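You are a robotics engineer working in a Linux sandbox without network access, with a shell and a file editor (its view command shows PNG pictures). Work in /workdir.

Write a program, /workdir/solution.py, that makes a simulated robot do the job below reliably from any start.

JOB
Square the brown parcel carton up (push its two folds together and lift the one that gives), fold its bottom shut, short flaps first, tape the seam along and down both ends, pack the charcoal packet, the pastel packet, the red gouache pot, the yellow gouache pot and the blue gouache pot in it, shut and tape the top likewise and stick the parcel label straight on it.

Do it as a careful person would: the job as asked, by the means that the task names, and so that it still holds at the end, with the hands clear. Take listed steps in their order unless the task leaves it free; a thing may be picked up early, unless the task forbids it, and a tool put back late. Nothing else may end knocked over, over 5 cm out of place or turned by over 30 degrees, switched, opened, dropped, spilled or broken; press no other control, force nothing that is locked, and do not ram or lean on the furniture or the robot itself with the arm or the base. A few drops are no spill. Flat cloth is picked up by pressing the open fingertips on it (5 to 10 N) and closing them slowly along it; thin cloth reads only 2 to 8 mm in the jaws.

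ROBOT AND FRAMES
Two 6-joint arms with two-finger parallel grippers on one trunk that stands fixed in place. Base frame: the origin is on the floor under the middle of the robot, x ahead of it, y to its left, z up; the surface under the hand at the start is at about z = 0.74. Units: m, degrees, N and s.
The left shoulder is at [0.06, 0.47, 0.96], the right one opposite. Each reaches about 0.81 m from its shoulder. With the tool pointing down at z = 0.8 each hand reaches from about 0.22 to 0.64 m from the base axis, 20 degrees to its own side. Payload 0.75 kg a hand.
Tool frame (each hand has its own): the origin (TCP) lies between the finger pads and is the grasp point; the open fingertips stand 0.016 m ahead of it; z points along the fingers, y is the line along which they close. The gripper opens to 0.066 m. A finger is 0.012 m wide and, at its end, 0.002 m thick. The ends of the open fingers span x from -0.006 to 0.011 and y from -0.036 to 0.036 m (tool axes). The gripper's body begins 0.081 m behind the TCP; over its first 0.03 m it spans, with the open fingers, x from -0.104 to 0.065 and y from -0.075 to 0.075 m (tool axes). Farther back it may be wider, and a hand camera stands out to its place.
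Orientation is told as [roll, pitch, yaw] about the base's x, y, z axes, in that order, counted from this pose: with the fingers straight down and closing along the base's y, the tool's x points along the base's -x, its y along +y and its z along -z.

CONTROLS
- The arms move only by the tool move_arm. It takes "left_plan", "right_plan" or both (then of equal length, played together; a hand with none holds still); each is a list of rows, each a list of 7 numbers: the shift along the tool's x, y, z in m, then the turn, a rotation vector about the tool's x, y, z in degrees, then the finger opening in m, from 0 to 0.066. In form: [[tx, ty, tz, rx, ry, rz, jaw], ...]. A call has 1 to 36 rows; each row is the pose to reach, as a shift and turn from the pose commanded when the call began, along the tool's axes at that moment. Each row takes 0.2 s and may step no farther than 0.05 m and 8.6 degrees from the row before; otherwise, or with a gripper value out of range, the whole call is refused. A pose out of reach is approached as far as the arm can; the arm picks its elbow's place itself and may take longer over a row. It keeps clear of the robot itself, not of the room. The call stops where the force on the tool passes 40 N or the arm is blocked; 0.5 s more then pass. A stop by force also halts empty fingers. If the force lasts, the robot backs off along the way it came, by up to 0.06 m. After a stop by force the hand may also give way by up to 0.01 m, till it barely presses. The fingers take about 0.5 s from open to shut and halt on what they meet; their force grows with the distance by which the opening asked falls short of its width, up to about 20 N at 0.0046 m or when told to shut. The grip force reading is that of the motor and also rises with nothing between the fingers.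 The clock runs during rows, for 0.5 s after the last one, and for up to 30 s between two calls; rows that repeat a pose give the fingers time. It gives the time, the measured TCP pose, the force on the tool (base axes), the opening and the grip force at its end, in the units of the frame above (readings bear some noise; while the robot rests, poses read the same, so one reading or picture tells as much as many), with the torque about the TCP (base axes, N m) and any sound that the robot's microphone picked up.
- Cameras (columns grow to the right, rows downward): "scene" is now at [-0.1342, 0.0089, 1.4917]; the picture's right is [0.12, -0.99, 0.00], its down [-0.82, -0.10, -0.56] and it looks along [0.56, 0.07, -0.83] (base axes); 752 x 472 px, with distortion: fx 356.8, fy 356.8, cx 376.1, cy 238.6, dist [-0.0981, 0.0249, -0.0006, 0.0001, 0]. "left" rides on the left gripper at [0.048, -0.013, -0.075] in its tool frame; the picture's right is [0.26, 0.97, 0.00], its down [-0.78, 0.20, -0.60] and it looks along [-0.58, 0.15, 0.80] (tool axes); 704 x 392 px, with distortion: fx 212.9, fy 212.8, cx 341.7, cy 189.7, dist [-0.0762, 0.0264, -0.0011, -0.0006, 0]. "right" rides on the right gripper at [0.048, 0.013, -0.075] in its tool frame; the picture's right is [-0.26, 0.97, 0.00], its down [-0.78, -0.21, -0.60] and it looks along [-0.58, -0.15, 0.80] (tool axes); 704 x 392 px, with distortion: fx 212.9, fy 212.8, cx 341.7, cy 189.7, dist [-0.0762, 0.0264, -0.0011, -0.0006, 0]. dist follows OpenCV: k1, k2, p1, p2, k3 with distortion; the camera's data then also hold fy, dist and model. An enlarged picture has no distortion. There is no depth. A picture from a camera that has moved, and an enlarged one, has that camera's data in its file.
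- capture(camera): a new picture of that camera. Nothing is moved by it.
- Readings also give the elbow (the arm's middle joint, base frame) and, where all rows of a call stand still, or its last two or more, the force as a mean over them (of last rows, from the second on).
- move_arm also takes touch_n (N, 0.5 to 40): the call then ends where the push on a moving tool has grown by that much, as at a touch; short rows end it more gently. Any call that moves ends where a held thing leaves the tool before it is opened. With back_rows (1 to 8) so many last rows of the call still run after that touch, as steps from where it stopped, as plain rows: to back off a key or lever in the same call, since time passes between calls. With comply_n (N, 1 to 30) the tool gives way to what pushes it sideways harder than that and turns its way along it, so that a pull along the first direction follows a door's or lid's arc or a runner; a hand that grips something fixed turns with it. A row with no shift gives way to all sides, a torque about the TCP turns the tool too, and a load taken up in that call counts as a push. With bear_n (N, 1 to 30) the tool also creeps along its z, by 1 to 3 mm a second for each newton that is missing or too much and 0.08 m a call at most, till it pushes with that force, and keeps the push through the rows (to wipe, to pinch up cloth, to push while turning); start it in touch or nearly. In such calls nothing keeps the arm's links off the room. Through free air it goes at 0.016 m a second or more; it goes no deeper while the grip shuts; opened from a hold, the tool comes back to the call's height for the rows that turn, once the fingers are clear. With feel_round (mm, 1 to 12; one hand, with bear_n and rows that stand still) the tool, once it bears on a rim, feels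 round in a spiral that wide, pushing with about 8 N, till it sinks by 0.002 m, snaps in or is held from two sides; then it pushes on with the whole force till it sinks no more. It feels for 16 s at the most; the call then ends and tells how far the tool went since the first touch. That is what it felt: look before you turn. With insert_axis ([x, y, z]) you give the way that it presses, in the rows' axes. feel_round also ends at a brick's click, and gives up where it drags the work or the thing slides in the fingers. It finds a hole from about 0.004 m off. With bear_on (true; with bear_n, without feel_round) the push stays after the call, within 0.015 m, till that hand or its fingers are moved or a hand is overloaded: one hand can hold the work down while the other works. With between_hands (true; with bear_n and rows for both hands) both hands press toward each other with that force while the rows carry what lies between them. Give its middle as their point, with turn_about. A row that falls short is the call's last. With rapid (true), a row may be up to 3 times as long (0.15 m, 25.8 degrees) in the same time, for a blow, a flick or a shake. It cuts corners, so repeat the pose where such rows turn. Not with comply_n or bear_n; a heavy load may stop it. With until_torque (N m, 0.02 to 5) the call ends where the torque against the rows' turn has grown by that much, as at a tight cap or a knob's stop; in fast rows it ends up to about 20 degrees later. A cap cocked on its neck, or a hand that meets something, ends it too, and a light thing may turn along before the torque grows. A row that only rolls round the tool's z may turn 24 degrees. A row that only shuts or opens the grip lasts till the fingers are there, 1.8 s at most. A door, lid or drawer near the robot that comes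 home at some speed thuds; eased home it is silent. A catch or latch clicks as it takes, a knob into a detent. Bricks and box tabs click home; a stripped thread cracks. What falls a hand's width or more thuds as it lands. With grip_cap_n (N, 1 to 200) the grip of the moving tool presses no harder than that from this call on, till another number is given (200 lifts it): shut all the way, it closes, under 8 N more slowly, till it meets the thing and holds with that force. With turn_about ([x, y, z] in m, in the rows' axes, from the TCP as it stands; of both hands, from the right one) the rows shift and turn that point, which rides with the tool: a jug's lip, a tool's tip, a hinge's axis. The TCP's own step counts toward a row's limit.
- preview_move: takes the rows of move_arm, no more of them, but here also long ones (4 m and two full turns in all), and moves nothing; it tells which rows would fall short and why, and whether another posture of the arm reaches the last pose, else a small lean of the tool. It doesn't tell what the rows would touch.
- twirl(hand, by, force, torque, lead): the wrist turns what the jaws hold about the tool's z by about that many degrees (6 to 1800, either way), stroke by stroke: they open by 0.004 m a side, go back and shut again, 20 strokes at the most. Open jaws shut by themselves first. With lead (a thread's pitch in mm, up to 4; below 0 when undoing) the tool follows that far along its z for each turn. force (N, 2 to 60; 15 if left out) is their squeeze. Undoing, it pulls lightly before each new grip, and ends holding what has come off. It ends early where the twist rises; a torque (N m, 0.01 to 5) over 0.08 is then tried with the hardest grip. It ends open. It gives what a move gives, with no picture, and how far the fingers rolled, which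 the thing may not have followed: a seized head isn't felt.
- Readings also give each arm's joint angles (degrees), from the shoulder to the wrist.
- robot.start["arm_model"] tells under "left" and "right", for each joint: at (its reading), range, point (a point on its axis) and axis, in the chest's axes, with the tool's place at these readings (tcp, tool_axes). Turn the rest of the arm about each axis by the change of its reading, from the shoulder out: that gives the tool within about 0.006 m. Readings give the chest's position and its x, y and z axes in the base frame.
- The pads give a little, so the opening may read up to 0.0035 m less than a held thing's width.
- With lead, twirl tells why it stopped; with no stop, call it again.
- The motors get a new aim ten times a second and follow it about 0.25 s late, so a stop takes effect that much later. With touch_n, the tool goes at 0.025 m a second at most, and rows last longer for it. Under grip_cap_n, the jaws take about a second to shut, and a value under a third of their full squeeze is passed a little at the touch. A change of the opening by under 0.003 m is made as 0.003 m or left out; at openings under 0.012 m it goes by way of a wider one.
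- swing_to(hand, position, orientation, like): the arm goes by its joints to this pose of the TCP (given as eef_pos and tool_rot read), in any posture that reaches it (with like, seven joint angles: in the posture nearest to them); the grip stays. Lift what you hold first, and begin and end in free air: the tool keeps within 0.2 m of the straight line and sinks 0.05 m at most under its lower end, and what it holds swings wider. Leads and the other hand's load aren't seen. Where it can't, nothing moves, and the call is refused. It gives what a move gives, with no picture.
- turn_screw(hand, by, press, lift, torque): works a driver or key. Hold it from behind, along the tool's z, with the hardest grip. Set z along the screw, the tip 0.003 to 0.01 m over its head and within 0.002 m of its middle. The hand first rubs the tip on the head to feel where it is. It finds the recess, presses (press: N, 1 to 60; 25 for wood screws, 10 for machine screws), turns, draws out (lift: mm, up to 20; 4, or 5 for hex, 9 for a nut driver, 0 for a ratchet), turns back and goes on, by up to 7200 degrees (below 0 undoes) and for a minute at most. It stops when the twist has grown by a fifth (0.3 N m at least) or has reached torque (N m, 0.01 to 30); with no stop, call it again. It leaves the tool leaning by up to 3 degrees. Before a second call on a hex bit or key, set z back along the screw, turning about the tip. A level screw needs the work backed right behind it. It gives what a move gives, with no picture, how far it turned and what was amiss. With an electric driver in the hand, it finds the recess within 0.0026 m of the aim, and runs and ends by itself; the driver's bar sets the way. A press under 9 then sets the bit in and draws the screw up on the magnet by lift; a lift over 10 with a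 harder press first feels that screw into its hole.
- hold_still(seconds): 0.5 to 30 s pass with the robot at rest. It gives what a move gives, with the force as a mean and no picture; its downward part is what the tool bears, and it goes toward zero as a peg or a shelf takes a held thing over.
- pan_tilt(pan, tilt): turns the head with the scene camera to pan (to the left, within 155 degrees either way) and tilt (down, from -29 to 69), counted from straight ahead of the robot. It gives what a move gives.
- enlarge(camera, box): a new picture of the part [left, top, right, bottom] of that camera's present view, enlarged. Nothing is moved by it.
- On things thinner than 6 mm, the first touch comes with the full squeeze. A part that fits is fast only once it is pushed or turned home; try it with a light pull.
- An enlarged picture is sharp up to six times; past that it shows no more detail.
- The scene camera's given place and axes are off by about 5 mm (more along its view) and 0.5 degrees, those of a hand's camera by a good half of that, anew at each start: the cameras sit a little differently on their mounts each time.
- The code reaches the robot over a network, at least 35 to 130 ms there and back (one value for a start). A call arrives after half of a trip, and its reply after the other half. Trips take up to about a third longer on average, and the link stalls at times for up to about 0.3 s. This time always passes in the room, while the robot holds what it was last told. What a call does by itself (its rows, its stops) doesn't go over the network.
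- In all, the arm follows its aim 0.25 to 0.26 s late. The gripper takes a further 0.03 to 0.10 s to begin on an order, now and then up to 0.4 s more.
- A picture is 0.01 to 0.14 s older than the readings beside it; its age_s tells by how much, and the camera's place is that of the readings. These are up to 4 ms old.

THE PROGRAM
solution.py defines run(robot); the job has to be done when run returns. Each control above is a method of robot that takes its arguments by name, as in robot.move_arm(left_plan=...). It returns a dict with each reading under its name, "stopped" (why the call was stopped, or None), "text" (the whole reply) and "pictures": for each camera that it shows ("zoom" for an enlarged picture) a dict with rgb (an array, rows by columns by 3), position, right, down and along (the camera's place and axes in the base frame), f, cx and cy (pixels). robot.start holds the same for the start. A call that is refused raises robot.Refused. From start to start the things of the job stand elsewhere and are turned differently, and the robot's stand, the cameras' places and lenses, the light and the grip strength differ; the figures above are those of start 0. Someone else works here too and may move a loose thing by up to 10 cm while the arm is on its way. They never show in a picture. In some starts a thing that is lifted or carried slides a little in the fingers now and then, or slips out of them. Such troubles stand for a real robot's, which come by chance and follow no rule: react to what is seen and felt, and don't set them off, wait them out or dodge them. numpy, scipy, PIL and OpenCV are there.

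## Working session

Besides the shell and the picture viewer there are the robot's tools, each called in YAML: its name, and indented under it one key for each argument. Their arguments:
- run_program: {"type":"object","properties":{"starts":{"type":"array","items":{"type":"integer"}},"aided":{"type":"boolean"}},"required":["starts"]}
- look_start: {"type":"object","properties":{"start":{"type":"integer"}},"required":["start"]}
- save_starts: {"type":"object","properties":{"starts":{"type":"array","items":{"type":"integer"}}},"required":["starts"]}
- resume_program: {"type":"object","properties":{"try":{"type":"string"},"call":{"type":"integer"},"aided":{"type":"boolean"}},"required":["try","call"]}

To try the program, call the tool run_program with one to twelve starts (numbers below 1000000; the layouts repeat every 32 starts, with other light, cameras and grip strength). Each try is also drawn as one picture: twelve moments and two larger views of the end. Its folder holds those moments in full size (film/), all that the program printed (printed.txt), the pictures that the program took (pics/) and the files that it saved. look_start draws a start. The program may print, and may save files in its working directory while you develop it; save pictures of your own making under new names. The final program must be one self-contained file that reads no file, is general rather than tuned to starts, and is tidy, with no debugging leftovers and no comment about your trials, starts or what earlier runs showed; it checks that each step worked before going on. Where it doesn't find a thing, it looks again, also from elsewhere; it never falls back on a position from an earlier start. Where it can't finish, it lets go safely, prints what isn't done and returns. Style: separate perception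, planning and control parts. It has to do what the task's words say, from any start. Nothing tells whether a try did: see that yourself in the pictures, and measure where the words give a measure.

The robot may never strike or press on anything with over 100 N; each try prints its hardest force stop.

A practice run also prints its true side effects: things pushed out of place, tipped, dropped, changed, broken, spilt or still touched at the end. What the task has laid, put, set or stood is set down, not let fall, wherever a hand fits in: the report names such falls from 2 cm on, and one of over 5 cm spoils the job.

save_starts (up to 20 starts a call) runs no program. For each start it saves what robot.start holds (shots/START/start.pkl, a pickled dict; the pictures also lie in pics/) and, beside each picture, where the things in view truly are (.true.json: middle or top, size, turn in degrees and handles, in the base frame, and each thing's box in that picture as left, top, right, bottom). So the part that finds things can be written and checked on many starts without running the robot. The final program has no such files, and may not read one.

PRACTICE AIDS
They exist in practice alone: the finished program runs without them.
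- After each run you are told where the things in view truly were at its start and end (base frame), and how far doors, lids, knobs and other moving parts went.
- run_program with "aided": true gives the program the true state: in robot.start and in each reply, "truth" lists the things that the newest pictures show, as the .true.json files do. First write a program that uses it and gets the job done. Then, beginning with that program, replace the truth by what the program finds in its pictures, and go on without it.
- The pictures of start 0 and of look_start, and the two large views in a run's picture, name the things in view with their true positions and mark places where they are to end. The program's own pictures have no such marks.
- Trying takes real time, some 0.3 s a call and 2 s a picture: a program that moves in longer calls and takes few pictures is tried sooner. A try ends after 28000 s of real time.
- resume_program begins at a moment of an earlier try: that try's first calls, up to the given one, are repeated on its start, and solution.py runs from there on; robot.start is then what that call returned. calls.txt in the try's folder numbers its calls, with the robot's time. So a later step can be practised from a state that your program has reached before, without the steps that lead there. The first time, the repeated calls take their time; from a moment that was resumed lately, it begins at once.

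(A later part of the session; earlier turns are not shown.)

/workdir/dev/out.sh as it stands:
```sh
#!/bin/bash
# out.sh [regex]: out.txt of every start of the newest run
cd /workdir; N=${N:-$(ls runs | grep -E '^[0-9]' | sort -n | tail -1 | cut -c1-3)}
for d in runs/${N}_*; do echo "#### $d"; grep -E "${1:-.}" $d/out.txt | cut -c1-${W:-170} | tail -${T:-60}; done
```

run_program:
  starts: [40,43,33,37,34,36,39,45,46,74]
  aided: true

```text
start 40: the program ran to its end; ended at 815 s after 460 calls; force stops 0; side effects: none; picture: runs/069_start40/film.png
truly, at the start (base frame, m): brown parcel carton middle [0.381, 0.14, 0.742], turned -88.0 degrees; charcoal packet middle [0.545, 0.393, 0.76], turned -84.0 degrees; brown parcel carton inside top [0.336, 0.138, 0.828], turned -88.0 degrees; pastel packet middle [0.46, 0.384, 0.759], turned -84.0 degrees; red gouache pot middle [0.301, 0.322, 0.774], turned -84.0 degrees; yellow gouache pot middle [0.292, 0.412, 0.774], turned -84.0 degrees; blue gouache pot middle [0.371, 0.375, 0.774], turned -84.0 degrees; parcel label middle [0.423, -0.427, 0.815], turned -94.0 degrees; brown parcel carton back bottom flap middle [0.293, -0.033, 0.752], turned to 0.0 degrees (shut 90.0, open 0.0); brown parcel carton back wall middle [0.387, -0.03, 0.752], turned to 178.0 degrees (shut 90.0, open 0.0); brown parcel carton front bottom flap middle [0.287, 0.137, 0.742], turned to 0.0 degrees (shut 90.0, open 0.0); brown parcel carton left bottom flap middle [0.29, 0.172, 0.749], turned to 0.0 degrees (shut 90.0, open 0.0); parcel goods board middle [0.421, 0.38, 0.744], turned -84.0 degrees; brown parcel carton left wall middle [0.38, 0.175, 0.749], turned to 2.0 degrees (shut 90.0, open 0.0); brown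 parcel carton back top flap middle [0.481, -0.027, 0.752], turned to 0.0 degrees (shut 90.0, open 0.0); brown parcel carton front top flap middle [0.475, 0.143, 0.742], turned to 0.0 degrees (shut 90.0, open 0.0)
truly, at the end (base frame, m): brown parcel carton middle [0.437, 0.034, 0.792], turned -100.0 degrees; charcoal packet middle [0.545, 0.393, 0.76], turned -84.0 degrees; brown parcel carton inside top [0.352, 0.049, 0.748], turned -100.0 degrees; pastel packet middle [0.46, 0.384, 0.759], turned -84.0 degrees; red gouache pot middle [0.301, 0.322, 0.774], turned -84.0 degrees; yellow gouache pot middle [0.292, 0.412, 0.774], turned -84.0 degrees; blue gouache pot middle [0.371, 0.375, 0.774], turned -84.0 degrees; parcel label middle [0.423, -0.427, 0.815], turned -94.0 degrees; brown parcel carton left top flap middle [0.373, 0.173, 0.882], turned to -0.9 degrees (shut 90.0, open 0.0); label feeder middle [0.449, -0.429, 0.777], turned -94.0 degrees; red tape gun middle [0.345, -0.306, 0.769], turned 8.0 degrees; parcel goods board middle [0.421, 0.38, 0.744], turned -84.0 degrees; brown parcel carton left wall middle [0.373, 0.172, 0.792], turned to 92.0 degrees (shut 90.0, open 0.0); brown parcel carton back top flap middle [0.25, 0.073, 0.882], turned to -24.5 degrees (shut 90.0, open 0.0); brown parcel carton right top flap middle [0.331, -0.069, 0.882], turned to -1.0 degrees (shut 90.0, open 0.0); brown parcel carton front top flap middle [0.457, 0.031, 0.881], turned to -27.5 degrees (shut 90.0, open 0.0)
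truly, parts that move: brown parcel carton back bottom flap turns from 90 (shut) to 0 (open) degrees: 0 at the start, 0 to 90.4 on the way, 90.3 at the end; brown parcel carton back wall turns from 90 (shut) to 0 (open) degrees: 178 at the start, 45 to 178 on the way, 88 at the end; brown parcel carton front bottom flap turns from 90 (shut) to 0 (open) degrees: 0 at the start, 0 to 90.4 on the way, 90.2 at the end; brown parcel carton left bottom flap turns from 90 (shut) to 0 (open) degrees: 0 at the start, -9.9 to 156.8 on the way, 91.7 at the end; brown parcel carton left wall turns from 90 (shut) to 0 (open) degrees: 2 at the start, 2 to 135 on the way, 92 at the end; brown parcel carton back top flap turns from 90 (shut) to 0 (open) degrees: 0 at the start, -53.5 to 2.9 on the way, -24.5 at the end; brown parcel carton front top flap turns from 90 (shut) to 0 (open) degrees: 0 at the start, -59 to 1.4 on the way, -27.5 at the end; brown parcel carton left top flap turns from 90 (shut) to 0 (open) degrees: 0 at the start, -8.5 to 1.2 on the way, -0.9 at the end

start 43: the program ran to its end; ended at 1451 s after 658 calls; force stops 0; side effects: none; picture: runs/069_start43/film.png
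truly, at the start (base frame, m): brown parcel carton middle [0.302, 0.139, 0.742], turned -84.0 degrees; charcoal packet middle [0.507, 0.371, 0.76], turned -91.0 degrees; brown parcel carton inside top [0.258, 0.134, 0.828], turned -84.0 degrees; pastel packet middle [0.422, 0.373, 0.759], turned -91.0 degrees; red gouache pot middle [0.256, 0.331, 0.774], turned -91.0 degrees; yellow gouache pot middle [0.258, 0.421, 0.774], turned -91.0 degrees; blue gouache pot middle [0.332, 0.375, 0.774], turned -91.0 degrees; parcel label middle [0.379, -0.482, 0.815], turned -71.0 degrees; brown parcel carton back wall middle [0.321, -0.03, 0.752], turned to 178.0 degrees (shut 90.0, open 0.0); brown parcel carton back bottom flap middle [0.227, -0.04, 0.752], turned to 0.0 degrees (shut 90.0, open 0.0); brown parcel carton front bottom flap middle [0.209, 0.129, 0.742], turned to 0.0 degrees (shut 90.0, open 0.0); brown parcel carton left wall middle [0.298, 0.174, 0.749], turned to 2.0 degrees (shut 90.0, open 0.0); brown parcel carton left bottom flap middle [0.209, 0.164, 0.749], turned to 0.0 degrees (shut 90.0, open 0.0); brown parcel carton back top flap middle [0.414, -0.019, 0.752], turned to 0.0 degrees (shut 90.0, open 0.0); brown parcel carton front top flap middle [0.395, 0.149, 0.742], turned to 0.0 degrees (shut 90.0, open 0.0); brown parcel carton left top flap middle [0.388, 0.184, 0.749], turned to 0.0 degrees (shut 90.0, open 0.0)
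truly, at the end (base frame, m): brown parcel carton middle [0.43, -0.003, 0.792], turned -104.0 degrees; charcoal packet middle [0.365, 0.071, 0.759], turned 167.0 degrees; brown parcel carton inside top [0.346, 0.019, 0.748], turned -104.0 degrees; pastel packet middle [0.332, -0.029, 0.758], turned 164.0 degrees; red gouache pot middle [0.402, 0.007, 0.769], turned 2.0 degrees; yellow gouache pot middle [0.294, 0.034, 0.769], turned -107.0 degrees; blue gouache pot middle [0.346, 0.02, 0.769], turned -106.0 degrees; parcel label middle [0.383, 0.003, 0.845], turned -15.0 degrees; parcel goods board middle [0.381, 0.374, 0.744], turned -91.0 degrees; brown parcel carton left top flap middle [0.365, 0.097, 0.839], turned to 90.0 degrees (shut 90.0, open 0.0); red tape gun middle [0.332, -0.287, 0.769], turned 11.0 degrees; brown parcel carton left wall middle [0.376, 0.138, 0.792], turned to 91.1 degrees (shut 90.0, open 0.0); brown parcel carton right top flap middle [0.327, -0.056, 0.839], turned to 90.0 degrees (shut 90.0, open 0.0); brown parcel carton right wall middle [0.316, -0.098, 0.792], turned to 91.1 degrees (shut 90.0, open 0.0); label feeder middle [0.403, -0.473, 0.777], turned -71.0 degrees; brown parcel carton front top flap middle [0.388, 0.008, 0.843], turned to 90.2 degrees (shut 90.0, open 0.0)
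truly, parts that move: brown parcel carton back wall turns from 90 (shut) to 0 (open) degrees: 178 at the start, 45 to 178 on the way, 88.9 at the end; brown parcel carton back bottom flap turns from 90 (shut) to 0 (open) degrees: 0 at the start, 0 to 90.4 on the way, 90 at the end; brown parcel carton front bottom flap turns from 90 (shut) to 0 (open) degrees: 0 at the start, 0 to 90.4 on the way, 90 at the end; brown parcel carton left wall turns from 90 (shut) to 0 (open) degrees: 2 at the start, 2 to 135 on the way, 91.1 at the end; brown parcel carton left bottom flap turns from 90 (shut) to 0 (open) degrees: 0 at the start, -8.7 to 154.2 on the way, 89.7 at the end; brown parcel carton back top flap turns from 90 (shut) to 0 (open) degrees: 0 at the start, -57.7 to 90.3 on the way, 90 at the end; brown parcel carton front top flap turns from 90 (shut) to 0 (open) degrees: 0 at the start, -57.2 to 90.3 on the way, 90.2 at the end; brown parcel carton left top flap turns from 90 (shut) to 0 (open) degrees: 0 at the start, -8.2 to 141.6 on the way, 90 at the end

start 33: the program ran to its end; ended at 1342 s after 650 calls; force stops 0; side effects: none; picture: runs/069_start33/film.png
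truly, at the start (base frame, m): brown parcel carton middle [0.402, 0.136, 0.742], turned -91.0 degrees; charcoal packet middle [0.321, 0.366, 0.76], turned 102.0 degrees; brown parcel carton inside top [0.358, 0.137, 0.828], turned -91.0 degrees; pastel packet middle [0.404, 0.384, 0.759], turned 102.0 degrees; red gouache pot middle [0.556, 0.462, 0.774], turned 102.0 degrees; yellow gouache pot middle [0.575, 0.374, 0.774], turned 102.0 degrees; blue gouache pot middle [0.492, 0.403, 0.774], turned 102.0 degrees; parcel label middle [0.46, -0.404, 0.815], turned -91.0 degrees; brown parcel carton back wall middle [0.4, -0.034, 0.752], turned to 178.0 degrees (shut 90.0, open 0.0); brown parcel carton back bottom flap middle [0.306, -0.032, 0.752], turned to 0.0 degrees (shut 90.0, open 0.0); brown parcel carton back top flap middle [0.493, -0.035, 0.752], turned to 0.0 degrees (shut 90.0, open 0.0); brown parcel carton front bottom flap middle [0.308, 0.138, 0.742], turned to 0.0 degrees (shut 90.0, open 0.0); brown parcel carton left bottom flap middle [0.313, 0.173, 0.749], turned to 0.0 degrees (shut 90.0, open 0.0); brown parcel carton left wall middle [0.403, 0.171, 0.749], turned to 2.0 degrees (shut 90.0, open 0.0); brown parcel carton front top flap middle [0.496, 0.135, 0.742], turned to 0.0 degrees (shut 90.0, open 0.0); red tape gun middle [0.376, -0.222, 0.769], turned 3.0 degrees
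truly, at the end (base frame, m): brown parcel carton middle [0.435, -0.003, 0.792], turned -104.0 degrees; charcoal packet middle [0.367, 0.072, 0.759], turned 167.0 degrees; brown parcel carton inside top [0.351, 0.018, 0.748], turned -104.0 degrees; pastel packet middle [0.337, -0.028, 0.758], turned 165.0 degrees; red gouache pot middle [0.406, 0.008, 0.769], turned 90.0 degrees; yellow gouache pot middle [0.302, 0.032, 0.77], turned 87.0 degrees; blue gouache pot middle [0.356, 0.019, 0.769], turned 88.0 degrees; parcel label middle [0.389, 0.002, 0.845], turned -14.0 degrees; parcel goods board middle [0.443, 0.392, 0.744], turned 102.0 degrees; brown parcel carton left top flap middle [0.369, 0.097, 0.839], turned to 89.9 degrees (shut 90.0, open 0.0); brown parcel carton left wall middle [0.381, 0.138, 0.792], turned to 91.1 degrees (shut 90.0, open 0.0); brown parcel carton right top flap middle [0.333, -0.057, 0.839], turned to 89.9 degrees (shut 90.0, open 0.0); red tape gun middle [0.376, -0.222, 0.769], turned 4.0 degrees; brown parcel carton right wall middle [0.321, -0.098, 0.792], turned to 91.1 degrees (shut 90.0, open 0.0); label feeder middle [0.486, -0.405, 0.777], turned -91.0 degrees; brown parcel carton front top flap middle [0.393, 0.008, 0.843], turned to 90.2 degrees (shut 90.0, open 0.0)
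truly, parts that move: brown parcel carton back wall turns from 90 (shut) to 0 (open) degrees: 178 at the start, 45 to 178 on the way, 88.9 at the end; brown parcel carton back bottom flap turns from 90 (shut) to 0 (open) degrees: 0 at the start, 0 to 90.4 on the way, 90 at the end; brown parcel carton back top flap turns from 90 (shut) to 0 (open) degrees: 0 at the start, -56.3 to 90.3 on the way, 90.1 at the end; brown parcel carton front bottom flap turns from 90 (shut) to 0 (open) degrees: 0 at the start, 0 to 90.4 on the way, 90 at the end; brown parcel carton left bottom flap turns from 90 (shut) to 0 (open) degrees: 0 at the start, -8.6 to 156 on the way, 89.7 at the end; brown parcel carton left wall turns from 90 (shut) to 0 (open) degrees: 2 at the start, 2 to 135 on the way, 91.1 at the end; brown parcel carton front top flap turns from 90 (shut) to 0 (open) degrees: 0 at the start, -58.6 to 90.3 on the way, 90.2 at the end; brown parcel carton left top flap turns from 90 (shut) to 0 (open) degrees: 0 at the start, -8.4 to 141.5 on the way, 89.9 at the end

start 37: the program ran to its end; ended at 1405 s after 678 calls; force stops 0; side effects: none; picture: runs/069_start37/film.png
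truly, at the start (base frame, m): charcoal packet middle [0.528, 0.525, 0.76], turned -59.0 degrees; brown parcel carton inside top [0.344, 0.167, 0.828], turned -107.0 degrees; pastel packet middle [0.456, 0.481, 0.759], turned -59.0 degrees; red gouache pot middle [0.338, 0.357, 0.774], turned -59.0 degrees; yellow gouache pot middle [0.291, 0.434, 0.774], turned -59.0 degrees; blue gouache pot middle [0.379, 0.434, 0.774], turned -59.0 degrees; parcel label middle [0.418, -0.401, 0.815], turned -92.0 degrees; brown parcel carton back wall middle [0.338, -0.009, 0.752], turned to 178.0 degrees (shut 90.0, open 0.0); brown parcel carton back top flap middle [0.428, -0.036, 0.752], turned to 0.0 degrees (shut 90.0, open 0.0); brown parcel carton back bottom flap middle [0.248, 0.018, 0.752], turned to 0.0 degrees (shut 90.0, open 0.0); brown parcel carton front top flap middle [0.477, 0.127, 0.742], turned to 0.0 degrees (shut 90.0, open 0.0); brown parcel carton left wall middle [0.397, 0.187, 0.749], turned to 2.0 degrees (shut 90.0, open 0.0); brown parcel carton front bottom flap middle [0.297, 0.181, 0.742], turned to 0.0 degrees (shut 90.0, open 0.0); brown parcel carton left top flap middle [0.483, 0.161, 0.749], turned to 0.0 degrees (shut 90.0, open 0.0); brown parcel carton left bottom flap middle [0.311, 0.213, 0.749], turned to 0.0 degrees (shut 90.0, open 0.0); red tape gun middle [0.418, -0.254, 0.769], turned -2.0 degrees
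truly, at the end (base frame, m): brown parcel carton middle [0.429, -0.003, 0.792], turned -104.0 degrees; charcoal packet middle [0.363, 0.07, 0.759], turned -12.0 degrees; brown parcel carton inside top [0.345, 0.017, 0.748], turned -104.0 degrees; pastel packet middle [0.335, -0.033, 0.758], turned -14.0 degrees; red gouache pot middle [0.399, 0.006, 0.769], turned -74.0 degrees; yellow gouache pot middle [0.296, 0.029, 0.77], turned -73.0 degrees; blue gouache pot middle [0.346, 0.015, 0.769], turned -74.0 degrees; parcel label middle [0.382, 0.001, 0.845], turned -13.0 degrees; parcel goods board middle [0.421, 0.46, 0.744], turned -59.0 degrees; brown parcel carton left top flap middle [0.363, 0.096, 0.839], turned to 90.0 degrees (shut 90.0, open 0.0); brown parcel carton right top flap middle [0.327, -0.058, 0.839], turned to 90.0 degrees (shut 90.0, open 0.0); brown parcel carton left wall middle [0.374, 0.137, 0.792], turned to 91.2 degrees (shut 90.0, open 0.0); red tape gun middle [0.415, -0.252, 0.769], turned -1.0 degrees; brown parcel carton right wall middle [0.316, -0.099, 0.792], turned to 91.2 degrees (shut 90.0, open 0.0); label feeder middle [0.445, -0.402, 0.777], turned -92.0 degrees; brown parcel carton front top flap middle [0.387, 0.007, 0.843], turned to 90.2 degrees (shut 90.0, open 0.0)
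truly, parts that move: brown parcel carton back wall turns from 90 (shut) to 0 (open) degrees: 178 at the start, 45 to 178 on the way, 88.8 at the end; brown parcel carton back top flap turns from 90 (shut) to 0 (open) degrees: 0 at the start, -56 to 90.3 on the way, 90 at the end; brown parcel carton back bottom flap turns from 90 (shut) to 0 (open) degrees: 0 at the start, 0 to 90.4 on the way, 90 at the end; brown parcel carton front top flap turns from 90 (shut) to 0 (open) degrees: 0 at the start, -59.2 to 90.3 on the way, 90.2 at the end; brown parcel carton left wall turns from 90 (shut) to 0 (open) degrees: 2 at the start, 2 to 135 on the way, 91.2 at the end; brown parcel carton front bottom flap turns from 90 (shut) to 0 (open) degrees: 0 at the start, 0 to 90.4 on the way, 90 at the end; brown parcel carton left top flap turns from 90 (shut) to 0 (open) degrees: 0 at the start, -8.3 to 141.6 on the way, 90 at the end; brown parcel carton left bottom flap turns from 90 (shut) to 0 (open) degrees: 0 at the start, -8.7 to 155.2 on the way, 89.7 at the end

start 34: the program ran to its end; ended at 1349 s after 627 calls; force stops 0; side effects: none; picture: runs/069_start34/film.png
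truly, at the start (base frame, m): brown parcel carton middle [0.366, 0.115, 0.742], turned -93.0 degrees; charcoal packet middle [0.564, 0.375, 0.76], turned -87.0 degrees; brown parcel carton inside top [0.321, 0.118, 0.828], turned -93.0 degrees; pastel packet middle [0.479, 0.37, 0.759], turned -87.0 degrees; red gouache pot middle [0.316, 0.317, 0.774], turned -87.0 degrees; yellow gouache pot middle [0.312, 0.406, 0.774], turned -87.0 degrees; blue gouache pot middle [0.389, 0.365, 0.774], turned -87.0 degrees; parcel label middle [0.467, -0.474, 0.815], turned -85.0 degrees; brown parcel carton back wall middle [0.358, -0.054, 0.752], turned to 178.0 degrees (shut 90.0, open 0.0); brown parcel carton back bottom flap middle [0.264, -0.05, 0.752], turned to 0.0 degrees (shut 90.0, open 0.0); brown parcel carton back top flap middle [0.451, -0.059, 0.752], turned to 0.0 degrees (shut 90.0, open 0.0); brown parcel carton left wall middle [0.367, 0.151, 0.749], turned to 2.0 degrees (shut 90.0, open 0.0); brown parcel carton front bottom flap middle [0.272, 0.12, 0.742], turned to 0.0 degrees (shut 90.0, open 0.0); brown parcel carton front top flap middle [0.459, 0.111, 0.742], turned to 0.0 degrees (shut 90.0, open 0.0); brown parcel carton left bottom flap middle [0.278, 0.155, 0.749], turned to 0.0 degrees (shut 90.0, open 0.0); brown parcel carton left top flap middle [0.457, 0.146, 0.749], turned to 0.0 degrees (shut 90.0, open 0.0)
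truly, at the end (base frame, m): brown parcel carton middle [0.429, -0.007, 0.792], turned -104.0 degrees; charcoal packet middle [0.361, 0.07, 0.759], turned -12.0 degrees; brown parcel carton inside top [0.345, 0.015, 0.748], turned -104.0 degrees; pastel packet middle [0.334, -0.033, 0.758], turned -15.0 degrees; red gouache pot middle [0.398, 0.004, 0.769], turned -101.0 degrees; yellow gouache pot middle [0.292, 0.031, 0.77], turned -102.0 degrees; blue gouache pot middle [0.345, 0.018, 0.769], turned -101.0 degrees; parcel label middle [0.385, -0.001, 0.845], turned -15.0 degrees; parcel goods board middle [0.439, 0.368, 0.744], turned -87.0 degrees; brown parcel carton left top flap middle [0.364, 0.093, 0.839], turned to 89.9 degrees (shut 90.0, open 0.0); brown parcel carton left wall middle [0.375, 0.135, 0.792], turned to 91.1 degrees (shut 90.0, open 0.0); brown parcel carton right top flap middle [0.327, -0.06, 0.839], turned to 89.9 degrees (shut 90.0, open 0.0); red tape gun middle [0.403, -0.258, 0.769], turned -8.0 degrees; brown parcel carton right wall middle [0.315, -0.101, 0.792], turned to 91.1 degrees (shut 90.0, open 0.0); brown parcel carton back top flap middle [0.303, 0.029, 0.843], turned to 90.0 degrees (shut 90.0, open 0.0); brown parcel carton front top flap middle [0.387, 0.004, 0.843], turned to 90.2 degrees (shut 90.0, open 0.0)
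truly, parts that move: brown parcel carton back wall turns from 90 (shut) to 0 (open) degrees: 178 at the start, 45 to 178 on the way, 88.9 at the end; brown parcel carton back bottom flap turns from 90 (shut) to 0 (open) degrees: 0 at the start, 0 to 90.3 on the way, 90 at the end; brown parcel carton back top flap turns from 90 (shut) to 0 (open) degrees: 0 at the start, -55.8 to 90.3 on the way, 90 at the end; brown parcel carton left wall turns from 90 (shut) to 0 (open) degrees: 2 at the start, 2 to 135 on the way, 91.1 at the end; brown parcel carton front bottom flap turns from 90 (shut) to 0 (open) degrees: 0 at the start, 0 to 90.4 on the way, 90 at the end; brown parcel carton front top flap turns from 90 (shut) to 0 (open) degrees: 0 at the start, -58.6 to 90.3 on the way, 90.2 at the end; brown parcel carton left bottom flap turns from 90 (shut) to 0 (open) degrees: 0 at the start, -9.1 to 151.3 on the way, 89.7 at the end; brown parcel carton left top flap turns from 90 (shut) to 0 (open) degrees: 0 at the start, -8.4 to 141.6 on the way, 89.9 at the end

start 36: the program ran to its end; ended at 1452 s after 729 calls; force stops 0; side effects: none; picture: runs/069_start36/film.png
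truly, at the start (base frame, m): brown parcel carton middle [0.349, 0.134, 0.742], turned -87.0 degrees; charcoal packet middle [0.512, 0.368, 0.76], turned -101.0 degrees; brown parcel carton inside top [0.304, 0.132, 0.828], turned -87.0 degrees; pastel packet middle [0.428, 0.385, 0.759], turned -101.0 degrees; red gouache pot middle [0.258, 0.372, 0.774], turned -101.0 degrees; yellow gouache pot middle [0.275, 0.461, 0.774], turned -101.0 degrees; blue gouache pot middle [0.34, 0.402, 0.774], turned -101.0 degrees; parcel label middle [0.382, -0.424, 0.815], turned -89.0 degrees; label feeder middle [0.408, -0.424, 0.777], turned -89.0 degrees; parcel goods board middle [0.389, 0.392, 0.744], turned -101.0 degrees; red tape gun middle [0.331, -0.23, 0.769], turned 5.0 degrees; brown parcel carton left wall middle [0.347, 0.169, 0.749], turned to 2.0 degrees (shut 90.0, open 0.0); carton leaflet middle [0.722, -0.283, 0.873], turned -84.0 degrees; brown parcel carton left bottom flap middle [0.257, 0.165, 0.749], turned to 0.0 degrees (shut 90.0, open 0.0); brown parcel carton left top flap middle [0.437, 0.173, 0.749], turned to 0.0 degrees (shut 90.0, open 0.0); small canvas middle [0.63, 0.77, 0.869], turned -3.0 degrees
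truly, at the end (base frame, m): brown parcel carton middle [0.435, -0.007, 0.792], turned -105.0 degrees; charcoal packet middle [0.366, 0.071, 0.759], turned 167.0 degrees; brown parcel carton inside top [0.351, 0.015, 0.748], turned -105.0 degrees; pastel packet middle [0.338, -0.033, 0.758], turned 167.0 degrees; red gouache pot middle [0.403, 0.008, 0.769], turned 4.0 degrees; yellow gouache pot middle [0.302, 0.031, 0.77], turned -116.0 degrees; blue gouache pot middle [0.353, 0.015, 0.769], turned -117.0 degrees; parcel label middle [0.392, -0.002, 0.845], turned -15.0 degrees; parcel goods board middle [0.389, 0.392, 0.744], turned -101.0 degrees; brown parcel carton left top flap middle [0.37, 0.093, 0.839], turned to 89.9 degrees (shut 90.0, open 0.0); brown parcel carton left wall middle [0.382, 0.135, 0.792], turned to 91.0 degrees (shut 90.0, open 0.0); red tape gun middle [0.328, -0.229, 0.769], turned 6.0 degrees; brown parcel carton right top flap middle [0.332, -0.059, 0.839], turned to 89.9 degrees (shut 90.0, open 0.0); label feeder middle [0.408, -0.424, 0.777], turned -89.0 degrees; brown parcel carton right wall middle [0.321, -0.101, 0.792], turned to 91.0 degrees (shut 90.0, open 0.0); brown parcel carton back top flap middle [0.31, 0.03, 0.843], turned to 89.8 degrees (shut 90.0, open 0.0)
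truly, parts that move: brown parcel carton left wall turns from 90 (shut) to 0 (open) degrees: 2 at the start, 2 to 135 on the way, 91 at the end; brown parcel carton left bottom flap turns from 90 (shut) to 0 (open) degrees: 0 at the start, -8.4 to 155.6 on the way, 89.7 at the end; brown parcel carton left top flap turns from 90 (shut) to 0 (open) degrees: 0 at the start, -8.6 to 141.5 on the way, 89.9 at the end; brown parcel carton front top flap turns from 90 (shut) to 0 (open) degrees: 0 at the start, -59.5 to 90.3 on the way, 90.2 at the end; brown parcel carton back top flap turns from 90 (shut) to 0 (open) degrees: 0 at the start, -54.4 to 90.3 on the way, 89.8 at the end; brown parcel carton back wall turns from 90 (shut) to 0 (open) degrees: 178 at the start, 45 to 178 on the way, 89 at the end; brown parcel carton front bottom flap turns from 90 (shut) to 0 (open) degrees: 0 at the start, 0 to 90.4 on the way, 90 at the end; brown parcel carton right top flap turns from 90 (shut) to 0 (open) degrees: -0 at the start, -8.6 to 143.4 on the way, 89.9 at the end

start 39: the program ran to its end; ended at 961 s after 509 calls; force stops 0; side effects: none; picture: runs/069_start39/film.png
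truly, at the start (base frame, m): brown parcel carton middle [0.345, 0.148, 0.742], turned -95.0 degrees; charcoal packet middle [0.31, 0.381, 0.76], turned 104.0 degrees; brown parcel carton inside top [0.301, 0.152, 0.828], turned -95.0 degrees; pastel packet middle [0.392, 0.401, 0.759], turned 104.0 degrees; red gouache pot middle [0.542, 0.484, 0.774], turned 104.0 degrees; yellow gouache pot middle [0.563, 0.397, 0.774], turned 104.0 degrees; blue gouache pot middle [0.48, 0.423, 0.774], turned 104.0 degrees; parcel label middle [0.448, -0.425, 0.815], turned -88.0 degrees; brown parcel carton back wall middle [0.33, -0.022, 0.752], turned to 178.0 degrees (shut 90.0, open 0.0); brown parcel carton back top flap middle [0.423, -0.03, 0.752], turned to 0.0 degrees (shut 90.0, open 0.0); brown parcel carton back bottom flap middle [0.236, -0.013, 0.752], turned to 0.0 degrees (shut 90.0, open 0.0); brown parcel carton front top flap middle [0.439, 0.139, 0.742], turned to 0.0 degrees (shut 90.0, open 0.0); parcel goods board middle [0.431, 0.411, 0.744], turned 104.0 degrees; brown parcel carton left wall middle [0.348, 0.182, 0.749], turned to 2.0 degrees (shut 90.0, open 0.0); brown parcel carton left top flap middle [0.438, 0.174, 0.749], turned to 0.0 degrees (shut 90.0, open 0.0); brown parcel carton front bottom flap middle [0.252, 0.156, 0.742], turned to 0.0 degrees (shut 90.0, open 0.0)
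truly, at the end (base frame, m): brown parcel carton middle [0.446, 0.038, 0.792], turned -98.0 degrees; charcoal packet middle [0.371, 0.108, 0.759], turned 175.0 degrees; brown parcel carton inside top [0.361, 0.051, 0.748], turned -98.0 degrees; pastel packet middle [0.352, 0.007, 0.758], turned 170.0 degrees; red gouache pot middle [0.411, 0.046, 0.77], turned 95.0 degrees; yellow gouache pot middle [0.492, 0.363, 0.769], turned -127.0 degrees; blue gouache pot middle [0.475, 0.423, 0.774], turned 101.0 degrees; parcel label middle [0.448, -0.425, 0.815], turned -88.0 degrees; label feeder middle [0.474, -0.424, 0.777], turned -88.0 degrees; red tape gun middle [0.348, -0.31, 0.769], turned 12.0 degrees; parcel goods board middle [0.43, 0.411, 0.744], turned 104.0 degrees; brown parcel carton left top flap middle [0.379, 0.175, 0.882], turned to -1.0 degrees (shut 90.0, open 0.0); brown parcel carton left wall middle [0.379, 0.175, 0.792], turned to 92.0 degrees (shut 90.0, open 0.0); brown parcel carton right top flap middle [0.343, -0.067, 0.882], turned to -1.0 degrees (shut 90.0, open 0.0)
truly, parts that move: brown parcel carton back wall turns from 90 (shut) to 0 (open) degrees: 178 at the start, 45 to 178 on the way, 88 at the end; brown parcel carton back top flap turns from 90 (shut) to 0 (open) degrees: 0 at the start, -56.6 to 2.7 on the way, -26.3 at the end; brown parcel carton back bottom flap turns from 90 (shut) to 0 (open) degrees: 0 at the start, 0 to 90.4 on the way, 90.3 at the end; brown parcel carton front top flap turns from 90 (shut) to 0 (open) degrees: 0 at the start, -58.6 to 1.3 on the way, -27.5 at the end; brown parcel carton left wall turns from 90 (shut) to 0 (open) degrees: 2 at the start, 2 to 135 on the way, 92 at the end; brown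 parcel carton left top flap turns from 90 (shut) to 0 (open) degrees: 0 at the start, -7.4 to 0.9 on the way, -1 at the end; brown parcel carton front bottom flap turns from 90 (shut) to 0 (open) degrees: 0 at the start, 0 to 90.4 on the way, 90.1 at the end; brown parcel carton left bottom flap turns from 90 (shut) to 0 (open) degrees: 0 at the start, -8.4 to 155.2 on the way, 90 at the end

start 45: the program ran to its end; ended at 1359 s after 615 calls; force stops 0; side effects: none; picture: runs/069_start45/film.png
truly, at the start (base frame, m): brown parcel carton middle [0.387, 0.085, 0.742], turned -88.0 degrees; charcoal packet middle [0.529, 0.479, 0.76], turned -47.0 degrees; brown parcel carton inside top [0.342, 0.083, 0.828], turned -88.0 degrees; pastel packet middle [0.467, 0.421, 0.759], turned -47.0 degrees; red gouache pot middle [0.377, 0.276, 0.774], turned -47.0 degrees; yellow gouache pot middle [0.316, 0.341, 0.774], turned -47.0 degrees; blue gouache pot middle [0.401, 0.36, 0.774], turned -47.0 degrees; parcel label middle [0.48, -0.47, 0.815], turned -72.0 degrees; brown parcel carton front bottom flap middle [0.293, 0.081, 0.742], turned to 0.0 degrees (shut 90.0, open 0.0); brown parcel carton back wall middle [0.394, -0.085, 0.752], turned to 178.0 degrees (shut 90.0, open 0.0); brown parcel carton back bottom flap middle [0.3, -0.089, 0.752], turned to 0.0 degrees (shut 90.0, open 0.0); brown parcel carton left wall middle [0.385, 0.12, 0.749], turned to 2.0 degrees (shut 90.0, open 0.0); brown parcel carton left bottom flap middle [0.296, 0.116, 0.749], turned to 0.0 degrees (shut 90.0, open 0.0); brown parcel carton front top flap middle [0.481, 0.089, 0.742], turned to 0.0 degrees (shut 90.0, open 0.0); brown parcel carton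 back top flap middle [0.488, -0.081, 0.752], turned to 0.0 degrees (shut 90.0, open 0.0); brown parcel carton left top flap middle [0.475, 0.124, 0.749], turned to 0.0 degrees (shut 90.0, open 0.0)
truly, at the end (base frame, m): brown parcel carton middle [0.433, -0.007, 0.792], turned -105.0 degrees; charcoal packet middle [0.372, 0.07, 0.759], turned -14.0 degrees; brown parcel carton inside top [0.349, 0.015, 0.748], turned -105.0 degrees; pastel packet middle [0.342, -0.032, 0.758], turned -14.0 degrees; red gouache pot middle [0.408, 0.004, 0.769], turned -51.0 degrees; yellow gouache pot middle [0.301, 0.031, 0.77], turned -60.0 degrees; blue gouache pot middle [0.352, 0.017, 0.769], turned -60.0 degrees; parcel label middle [0.386, -0.004, 0.845], turned -15.0 degrees; parcel goods board middle [0.438, 0.394, 0.744], turned -47.0 degrees; brown parcel carton left top flap middle [0.368, 0.093, 0.838], turned to 91.2 degrees (shut 90.0, open 0.0); brown parcel carton left wall middle [0.38, 0.134, 0.792], turned to 91.1 degrees (shut 90.0, open 0.0); red tape gun middle [0.384, -0.276, 0.769], turned -10.0 degrees; brown parcel carton right top flap middle [0.33, -0.06, 0.835], turned to 95.2 degrees (shut 90.0, open 0.0); brown parcel carton right wall middle [0.318, -0.101, 0.792], turned to 91.1 degrees (shut 90.0, open 0.0)
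truly, parts that move: brown parcel carton front bottom flap turns from 90 (shut) to 0 (open) degrees: 0 at the start, 0 to 90.4 on the way, 90 at the end; brown parcel carton back wall turns from 90 (shut) to 0 (open) degrees: 178 at the start, 45 to 178 on the way, 88.9 at the end; brown parcel carton back bottom flap turns from 90 (shut) to 0 (open) degrees: 0 at the start, 0 to 90.4 on the way, 90 at the end; brown parcel carton left wall turns from 90 (shut) to 0 (open) degrees: 2 at the start, 2 to 135 on the way, 91.1 at the end; brown parcel carton left bottom flap turns from 90 (shut) to 0 (open) degrees: 0 at the start, -7.7 to 157.5 on the way, 89.7 at the end; brown parcel carton front top flap turns from 90 (shut) to 0 (open) degrees: 0 at the start, -59.3 to 90.5 on the way, 90.4 at the end; brown parcel carton back top flap turns from 90 (shut) to 0 (open) degrees: 0 at the start, -54.7 to 90.4 on the way, 90.1 at the end; brown parcel carton left top flap turns from 90 (shut) to 0 (open) degrees: 0 at the start, -7.4 to 141.5 on the way, 91.2 at the end

start 46: the program ran to its end; ended at 1491 s after 710 calls; force stops 0; side effects: none; picture: runs/069_start46/film.png
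truly, at the start (base frame, m): brown parcel carton middle [0.31, 0.098, 0.742], turned -73.0 degrees; charcoal packet middle [0.27, 0.429, 0.76], turned 84.0 degrees; brown parcel carton inside top [0.267, 0.086, 0.828], turned -73.0 degrees; pastel packet middle [0.354, 0.42, 0.759], turned 84.0 degrees; red gouache pot middle [0.523, 0.449, 0.774], turned 84.0 degrees; yellow gouache pot middle [0.514, 0.359, 0.774], turned 84.0 degrees; blue gouache pot middle [0.444, 0.411, 0.774], turned 84.0 degrees; parcel label middle [0.381, -0.469, 0.815], turned -97.0 degrees; brown parcel carton back wall middle [0.359, -0.064, 0.752], turned to 178.0 degrees (shut 90.0, open 0.0); brown parcel carton back bottom flap middle [0.269, -0.091, 0.752], turned to 0.0 degrees (shut 90.0, open 0.0); brown parcel carton front bottom flap middle [0.22, 0.072, 0.742], turned to 0.0 degrees (shut 90.0, open 0.0); brown parcel carton left wall middle [0.3, 0.132, 0.749], turned to 2.0 degrees (shut 90.0, open 0.0); brown parcel carton left bottom flap middle [0.214, 0.106, 0.749], turned to 0.0 degrees (shut 90.0, open 0.0); brown parcel carton back top flap middle [0.448, -0.038, 0.752], turned to 0.0 degrees (shut 90.0, open 0.0); brown parcel carton front top flap middle [0.4, 0.125, 0.742], turned to 0.0 degrees (shut 90.0, open 0.0); brown parcel carton left top flap middle [0.386, 0.158, 0.749], turned to 0.0 degrees (shut 90.0, open 0.0)
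truly, at the end (base frame, m): brown parcel carton middle [0.434, 0.0, 0.792], turned -104.0 degrees; charcoal packet middle [0.369, 0.081, 0.759], turned 170.0 degrees; brown parcel carton inside top [0.35, 0.021, 0.748], turned -104.0 degrees; pastel packet middle [0.339, -0.03, 0.758], turned -14.0 degrees; red gouache pot middle [0.405, 0.012, 0.769], turned 69.0 degrees; yellow gouache pot middle [0.3, 0.036, 0.77], turned 68.0 degrees; blue gouache pot middle [0.352, 0.025, 0.769], turned 70.0 degrees; parcel label middle [0.381, -0.469, 0.815], turned -97.0 degrees; parcel goods board middle [0.394, 0.416, 0.744], turned 84.0 degrees; brown parcel carton left top flap middle [0.368, 0.099, 0.839], turned to 90.0 degrees (shut 90.0, open 0.0); brown parcel carton left wall middle [0.379, 0.141, 0.792], turned to 91.1 degrees (shut 90.0, open 0.0)
truly, parts that move: brown parcel carton back wall turns from 90 (shut) to 0 (open) degrees: 178 at the start, 45 to 178 on the way, 88.9 at the end; brown parcel carton back bottom flap turns from 90 (shut) to 0 (open) degrees: 0 at the start, 0 to 90.4 on the way, 90 at the end; brown parcel carton front bottom flap turns from 90 (shut) to 0 (open) degrees: 0 at the start, 0 to 90.4 on the way, 90 at the end; brown parcel carton left wall turns from 90 (shut) to 0 (open) degrees: 2 at the start, 2 to 135 on the way, 91.1 at the end; brown parcel carton left bottom flap turns from 90 (shut) to 0 (open) degrees: 0 at the start, -9.1 to 156.1 on the way, 89.7 at the end; brown parcel carton back top flap turns from 90 (shut) to 0 (open) degrees: 0 at the start, -57.6 to 90.3 on the way, 90 at the end; brown parcel carton front top flap turns from 90 (shut) to 0 (open) degrees: 0 at the start, -56.8 to 90.3 on the way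, 90.2 at the end; brown parcel carton left top flap turns from 90 (shut) to 0 (open) degrees: 0 at the start, -8.9 to 141.6 on the way, 90 at the end

start 74: the program ran to its end; ended at 2254 s after 1111 calls; force stops 1, the hardest at 41 N; side effects: none; picture: runs/069_start74/film.png
truly, at the start (base frame, m): brown parcel carton middle [0.408, 0.137, 0.742], turned -88.0 degrees; charcoal packet middle [0.544, 0.383, 0.76], turned -87.0 degrees; brown parcel carton inside top [0.364, 0.135, 0.828], turned -88.0 degrees; pastel packet middle [0.459, 0.379, 0.759], turned -87.0 degrees; red gouache pot middle [0.297, 0.325, 0.774], turned -87.0 degrees; yellow gouache pot middle [0.292, 0.415, 0.774], turned -87.0 degrees; blue gouache pot middle [0.369, 0.374, 0.774], turned -87.0 degrees; parcel label middle [0.424, -0.427, 0.815], turned -71.0 degrees; brown parcel carton back bottom flap middle [0.321, -0.036, 0.752], turned to 0.0 degrees (shut 90.0, open 0.0); brown parcel carton front bottom flap middle [0.315, 0.134, 0.742], turned to 0.0 degrees (shut 90.0, open 0.0); brown parcel carton back wall middle [0.414, -0.033, 0.752], turned to 178.0 degrees (shut 90.0, open 0.0); brown parcel carton left bottom flap middle [0.317, 0.169, 0.749], turned to 0.0 degrees (shut 90.0, open 0.0); brown parcel carton left wall middle [0.407, 0.172, 0.749], turned to 2.0 degrees (shut 90.0, open 0.0); parcel goods board middle [0.419, 0.376, 0.744], turned -87.0 degrees; brown parcel carton back top flap middle [0.508, -0.029, 0.752], turned to 0.0 degrees (shut 90.0, open 0.0); brown parcel carton front top flap middle [0.502, 0.14, 0.742], turned to 0.0 degrees (shut 90.0, open 0.0)
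truly, at the end (base frame, m): brown parcel carton middle [0.432, -0.008, 0.792], turned -105.0 degrees; charcoal packet middle [0.367, 0.045, 0.759], turned -25.0 degrees; brown parcel carton inside top [0.348, 0.014, 0.748], turned -105.0 degrees; pastel packet middle [0.319, -0.077, 0.758], turned -16.0 degrees; red gouache pot middle [0.382, -0.09, 0.768], turned 165.0 degrees; yellow gouache pot middle [0.293, -0.025, 0.767], turned -105.0 degrees; blue gouache pot middle [0.372, -0.006, 0.769], turned 176.0 degrees; parcel label middle [0.386, -0.003, 0.845], turned -14.0 degrees; parcel goods board middle [0.419, 0.376, 0.744], turned -87.0 degrees; brown parcel carton left top flap middle [0.367, 0.092, 0.839], turned to 89.9 degrees (shut 90.0, open 0.0); brown parcel carton left wall middle [0.379, 0.134, 0.792], turned to 91.4 degrees (shut 90.0, open 0.0); brown parcel carton right top flap middle [0.33, -0.061, 0.839], turned to 89.9 degrees (shut 90.0, open 0.0); red tape gun middle [0.4, -0.254, 0.769], turned 0.0 degrees; brown parcel carton right wall middle [0.318, -0.102, 0.792], turned to 91.4 degrees (shut 90.0, open 0.0); label feeder middle [0.448, -0.418, 0.777], turned -71.0 degrees; brown parcel carton back top flap middle [0.307, 0.029, 0.843], turned to 90.2 degrees (shut 90.0, open 0.0)
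truly, parts that move: brown parcel carton back bottom flap turns from 90 (shut) to 0 (open) degrees: 0 at the start, 0 to 90.4 on the way, 90 at the end; brown parcel carton front bottom flap turns from 90 (shut) to 0 (open) degrees: 0 at the start, 0 to 90.4 on the way, 90 at the end; brown parcel carton back wall turns from 90 (shut) to 0 (open) degrees: 178 at the start, 45 to 178 on the way, 88.6 at the end; brown parcel carton left bottom flap turns from 90 (shut) to 0 (open) degrees: 0 at the start, -8.6 to 157.8 on the way, 89.7 at the end; brown parcel carton left wall turns from 90 (shut) to 0 (open) degrees: 2 at the start, 2 to 135 on the way, 91.4 at the end; brown parcel carton back top flap turns from 90 (shut) to 0 (open) degrees: 0 at the start, -55.2 to 90.3 on the way, 90.2 at the end; brown parcel carton front top flap turns from 90 (shut) to 0 (open) degrees: 0 at the start, -58.4 to 90.3 on the way, 90.1 at the end; brown parcel carton left top flap turns from 90 (shut) to 0 (open) degrees: 0 at the start, -8.8 to 141.5 on the way, 89.9 at the end
```

```bash
cd /workdir; N=069 dev/out.sh '!!|ERROR|STOP' | cut -c1-170 | head -90
```

```text
#### runs/069_start33
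  [343] STOP stopped in row 6 (left hand): the held thing left the tool; the comman
  !! TROUBLE 344 something has slipped out of the jaws
#### runs/069_start34
#### runs/069_start36
  [538] STOP stopped in row 7 (right hand): the held thing left the tool; the comma
  !! SLIPPED 539
#### runs/069_start37
#### runs/069_start39
  !! TROUBLE 378 the yellow gouache pot is not in the jaws
  !! TROUBLE 395 the yellow gouache pot is not to be seen
  !! TROUBLE 409 the yellow gouache pot is not to be seen
  !! TROUBLE 423 the yellow gouache pot is not to be seen
  !! TROUBLE 447 the yellow gouache pot is not to be seen
  !! TROUBLE 471 the yellow gouache pot is not to be seen
  !! TROUBLE 495 the yellow gouache pot is not to be seen
  !! TROUBLE 509 the yellow gouache pot is not to be seen
ERROR Trouble('the yellow gouache pot is not to be seen')
#### runs/069_start40
  [159] STOP stopped in row 6 (right hand): the held thing left the tool; the comma
  !! SLIPPED 160
  !! TROUBLE 341 the charcoal packet is not to be seen
  !! TROUBLE 358 the charcoal packet is not to be seen
  !! TROUBLE 375 the charcoal packet is not to be seen
  !! TROUBLE 392 the charcoal packet is not to be seen
  !! TROUBLE 409 the charcoal packet is not to be seen
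  !! TROUBLE 426 the charcoal packet is not to be seen
  !! TROUBLE 443 the charcoal packet is not to be seen
  !! TROUBLE 460 the charcoal packet is not to be seen
ERROR Trouble('the charcoal packet is not to be seen')
#### runs/069_start43
  !! TROUBLE 100 the carton does not stay open
#### runs/069_start45
#### runs/069_start46
  !! TROUBLE 94 the carton does not stay open
  !! TROUBLE 435 the blue gouache pot is not in the jaws
  !! TROUBLE 641 something is in the way of the hands
  !! TROUBLE 668 the label is not straight
  !! TROUBLE 689 the label is not straight
#### runs/069_start74
  !! TROUBLE 650 the tape has not taken all along
  !! TROUBLE 756 the tape has not taken all along
  !! TROUBLE 854 the tape has not taken all along
  [863] STOP stopped in row 4 (left hand): the force on the tool passed its limit a
  !! TROUBLE 967 the tape has not taken all along
```

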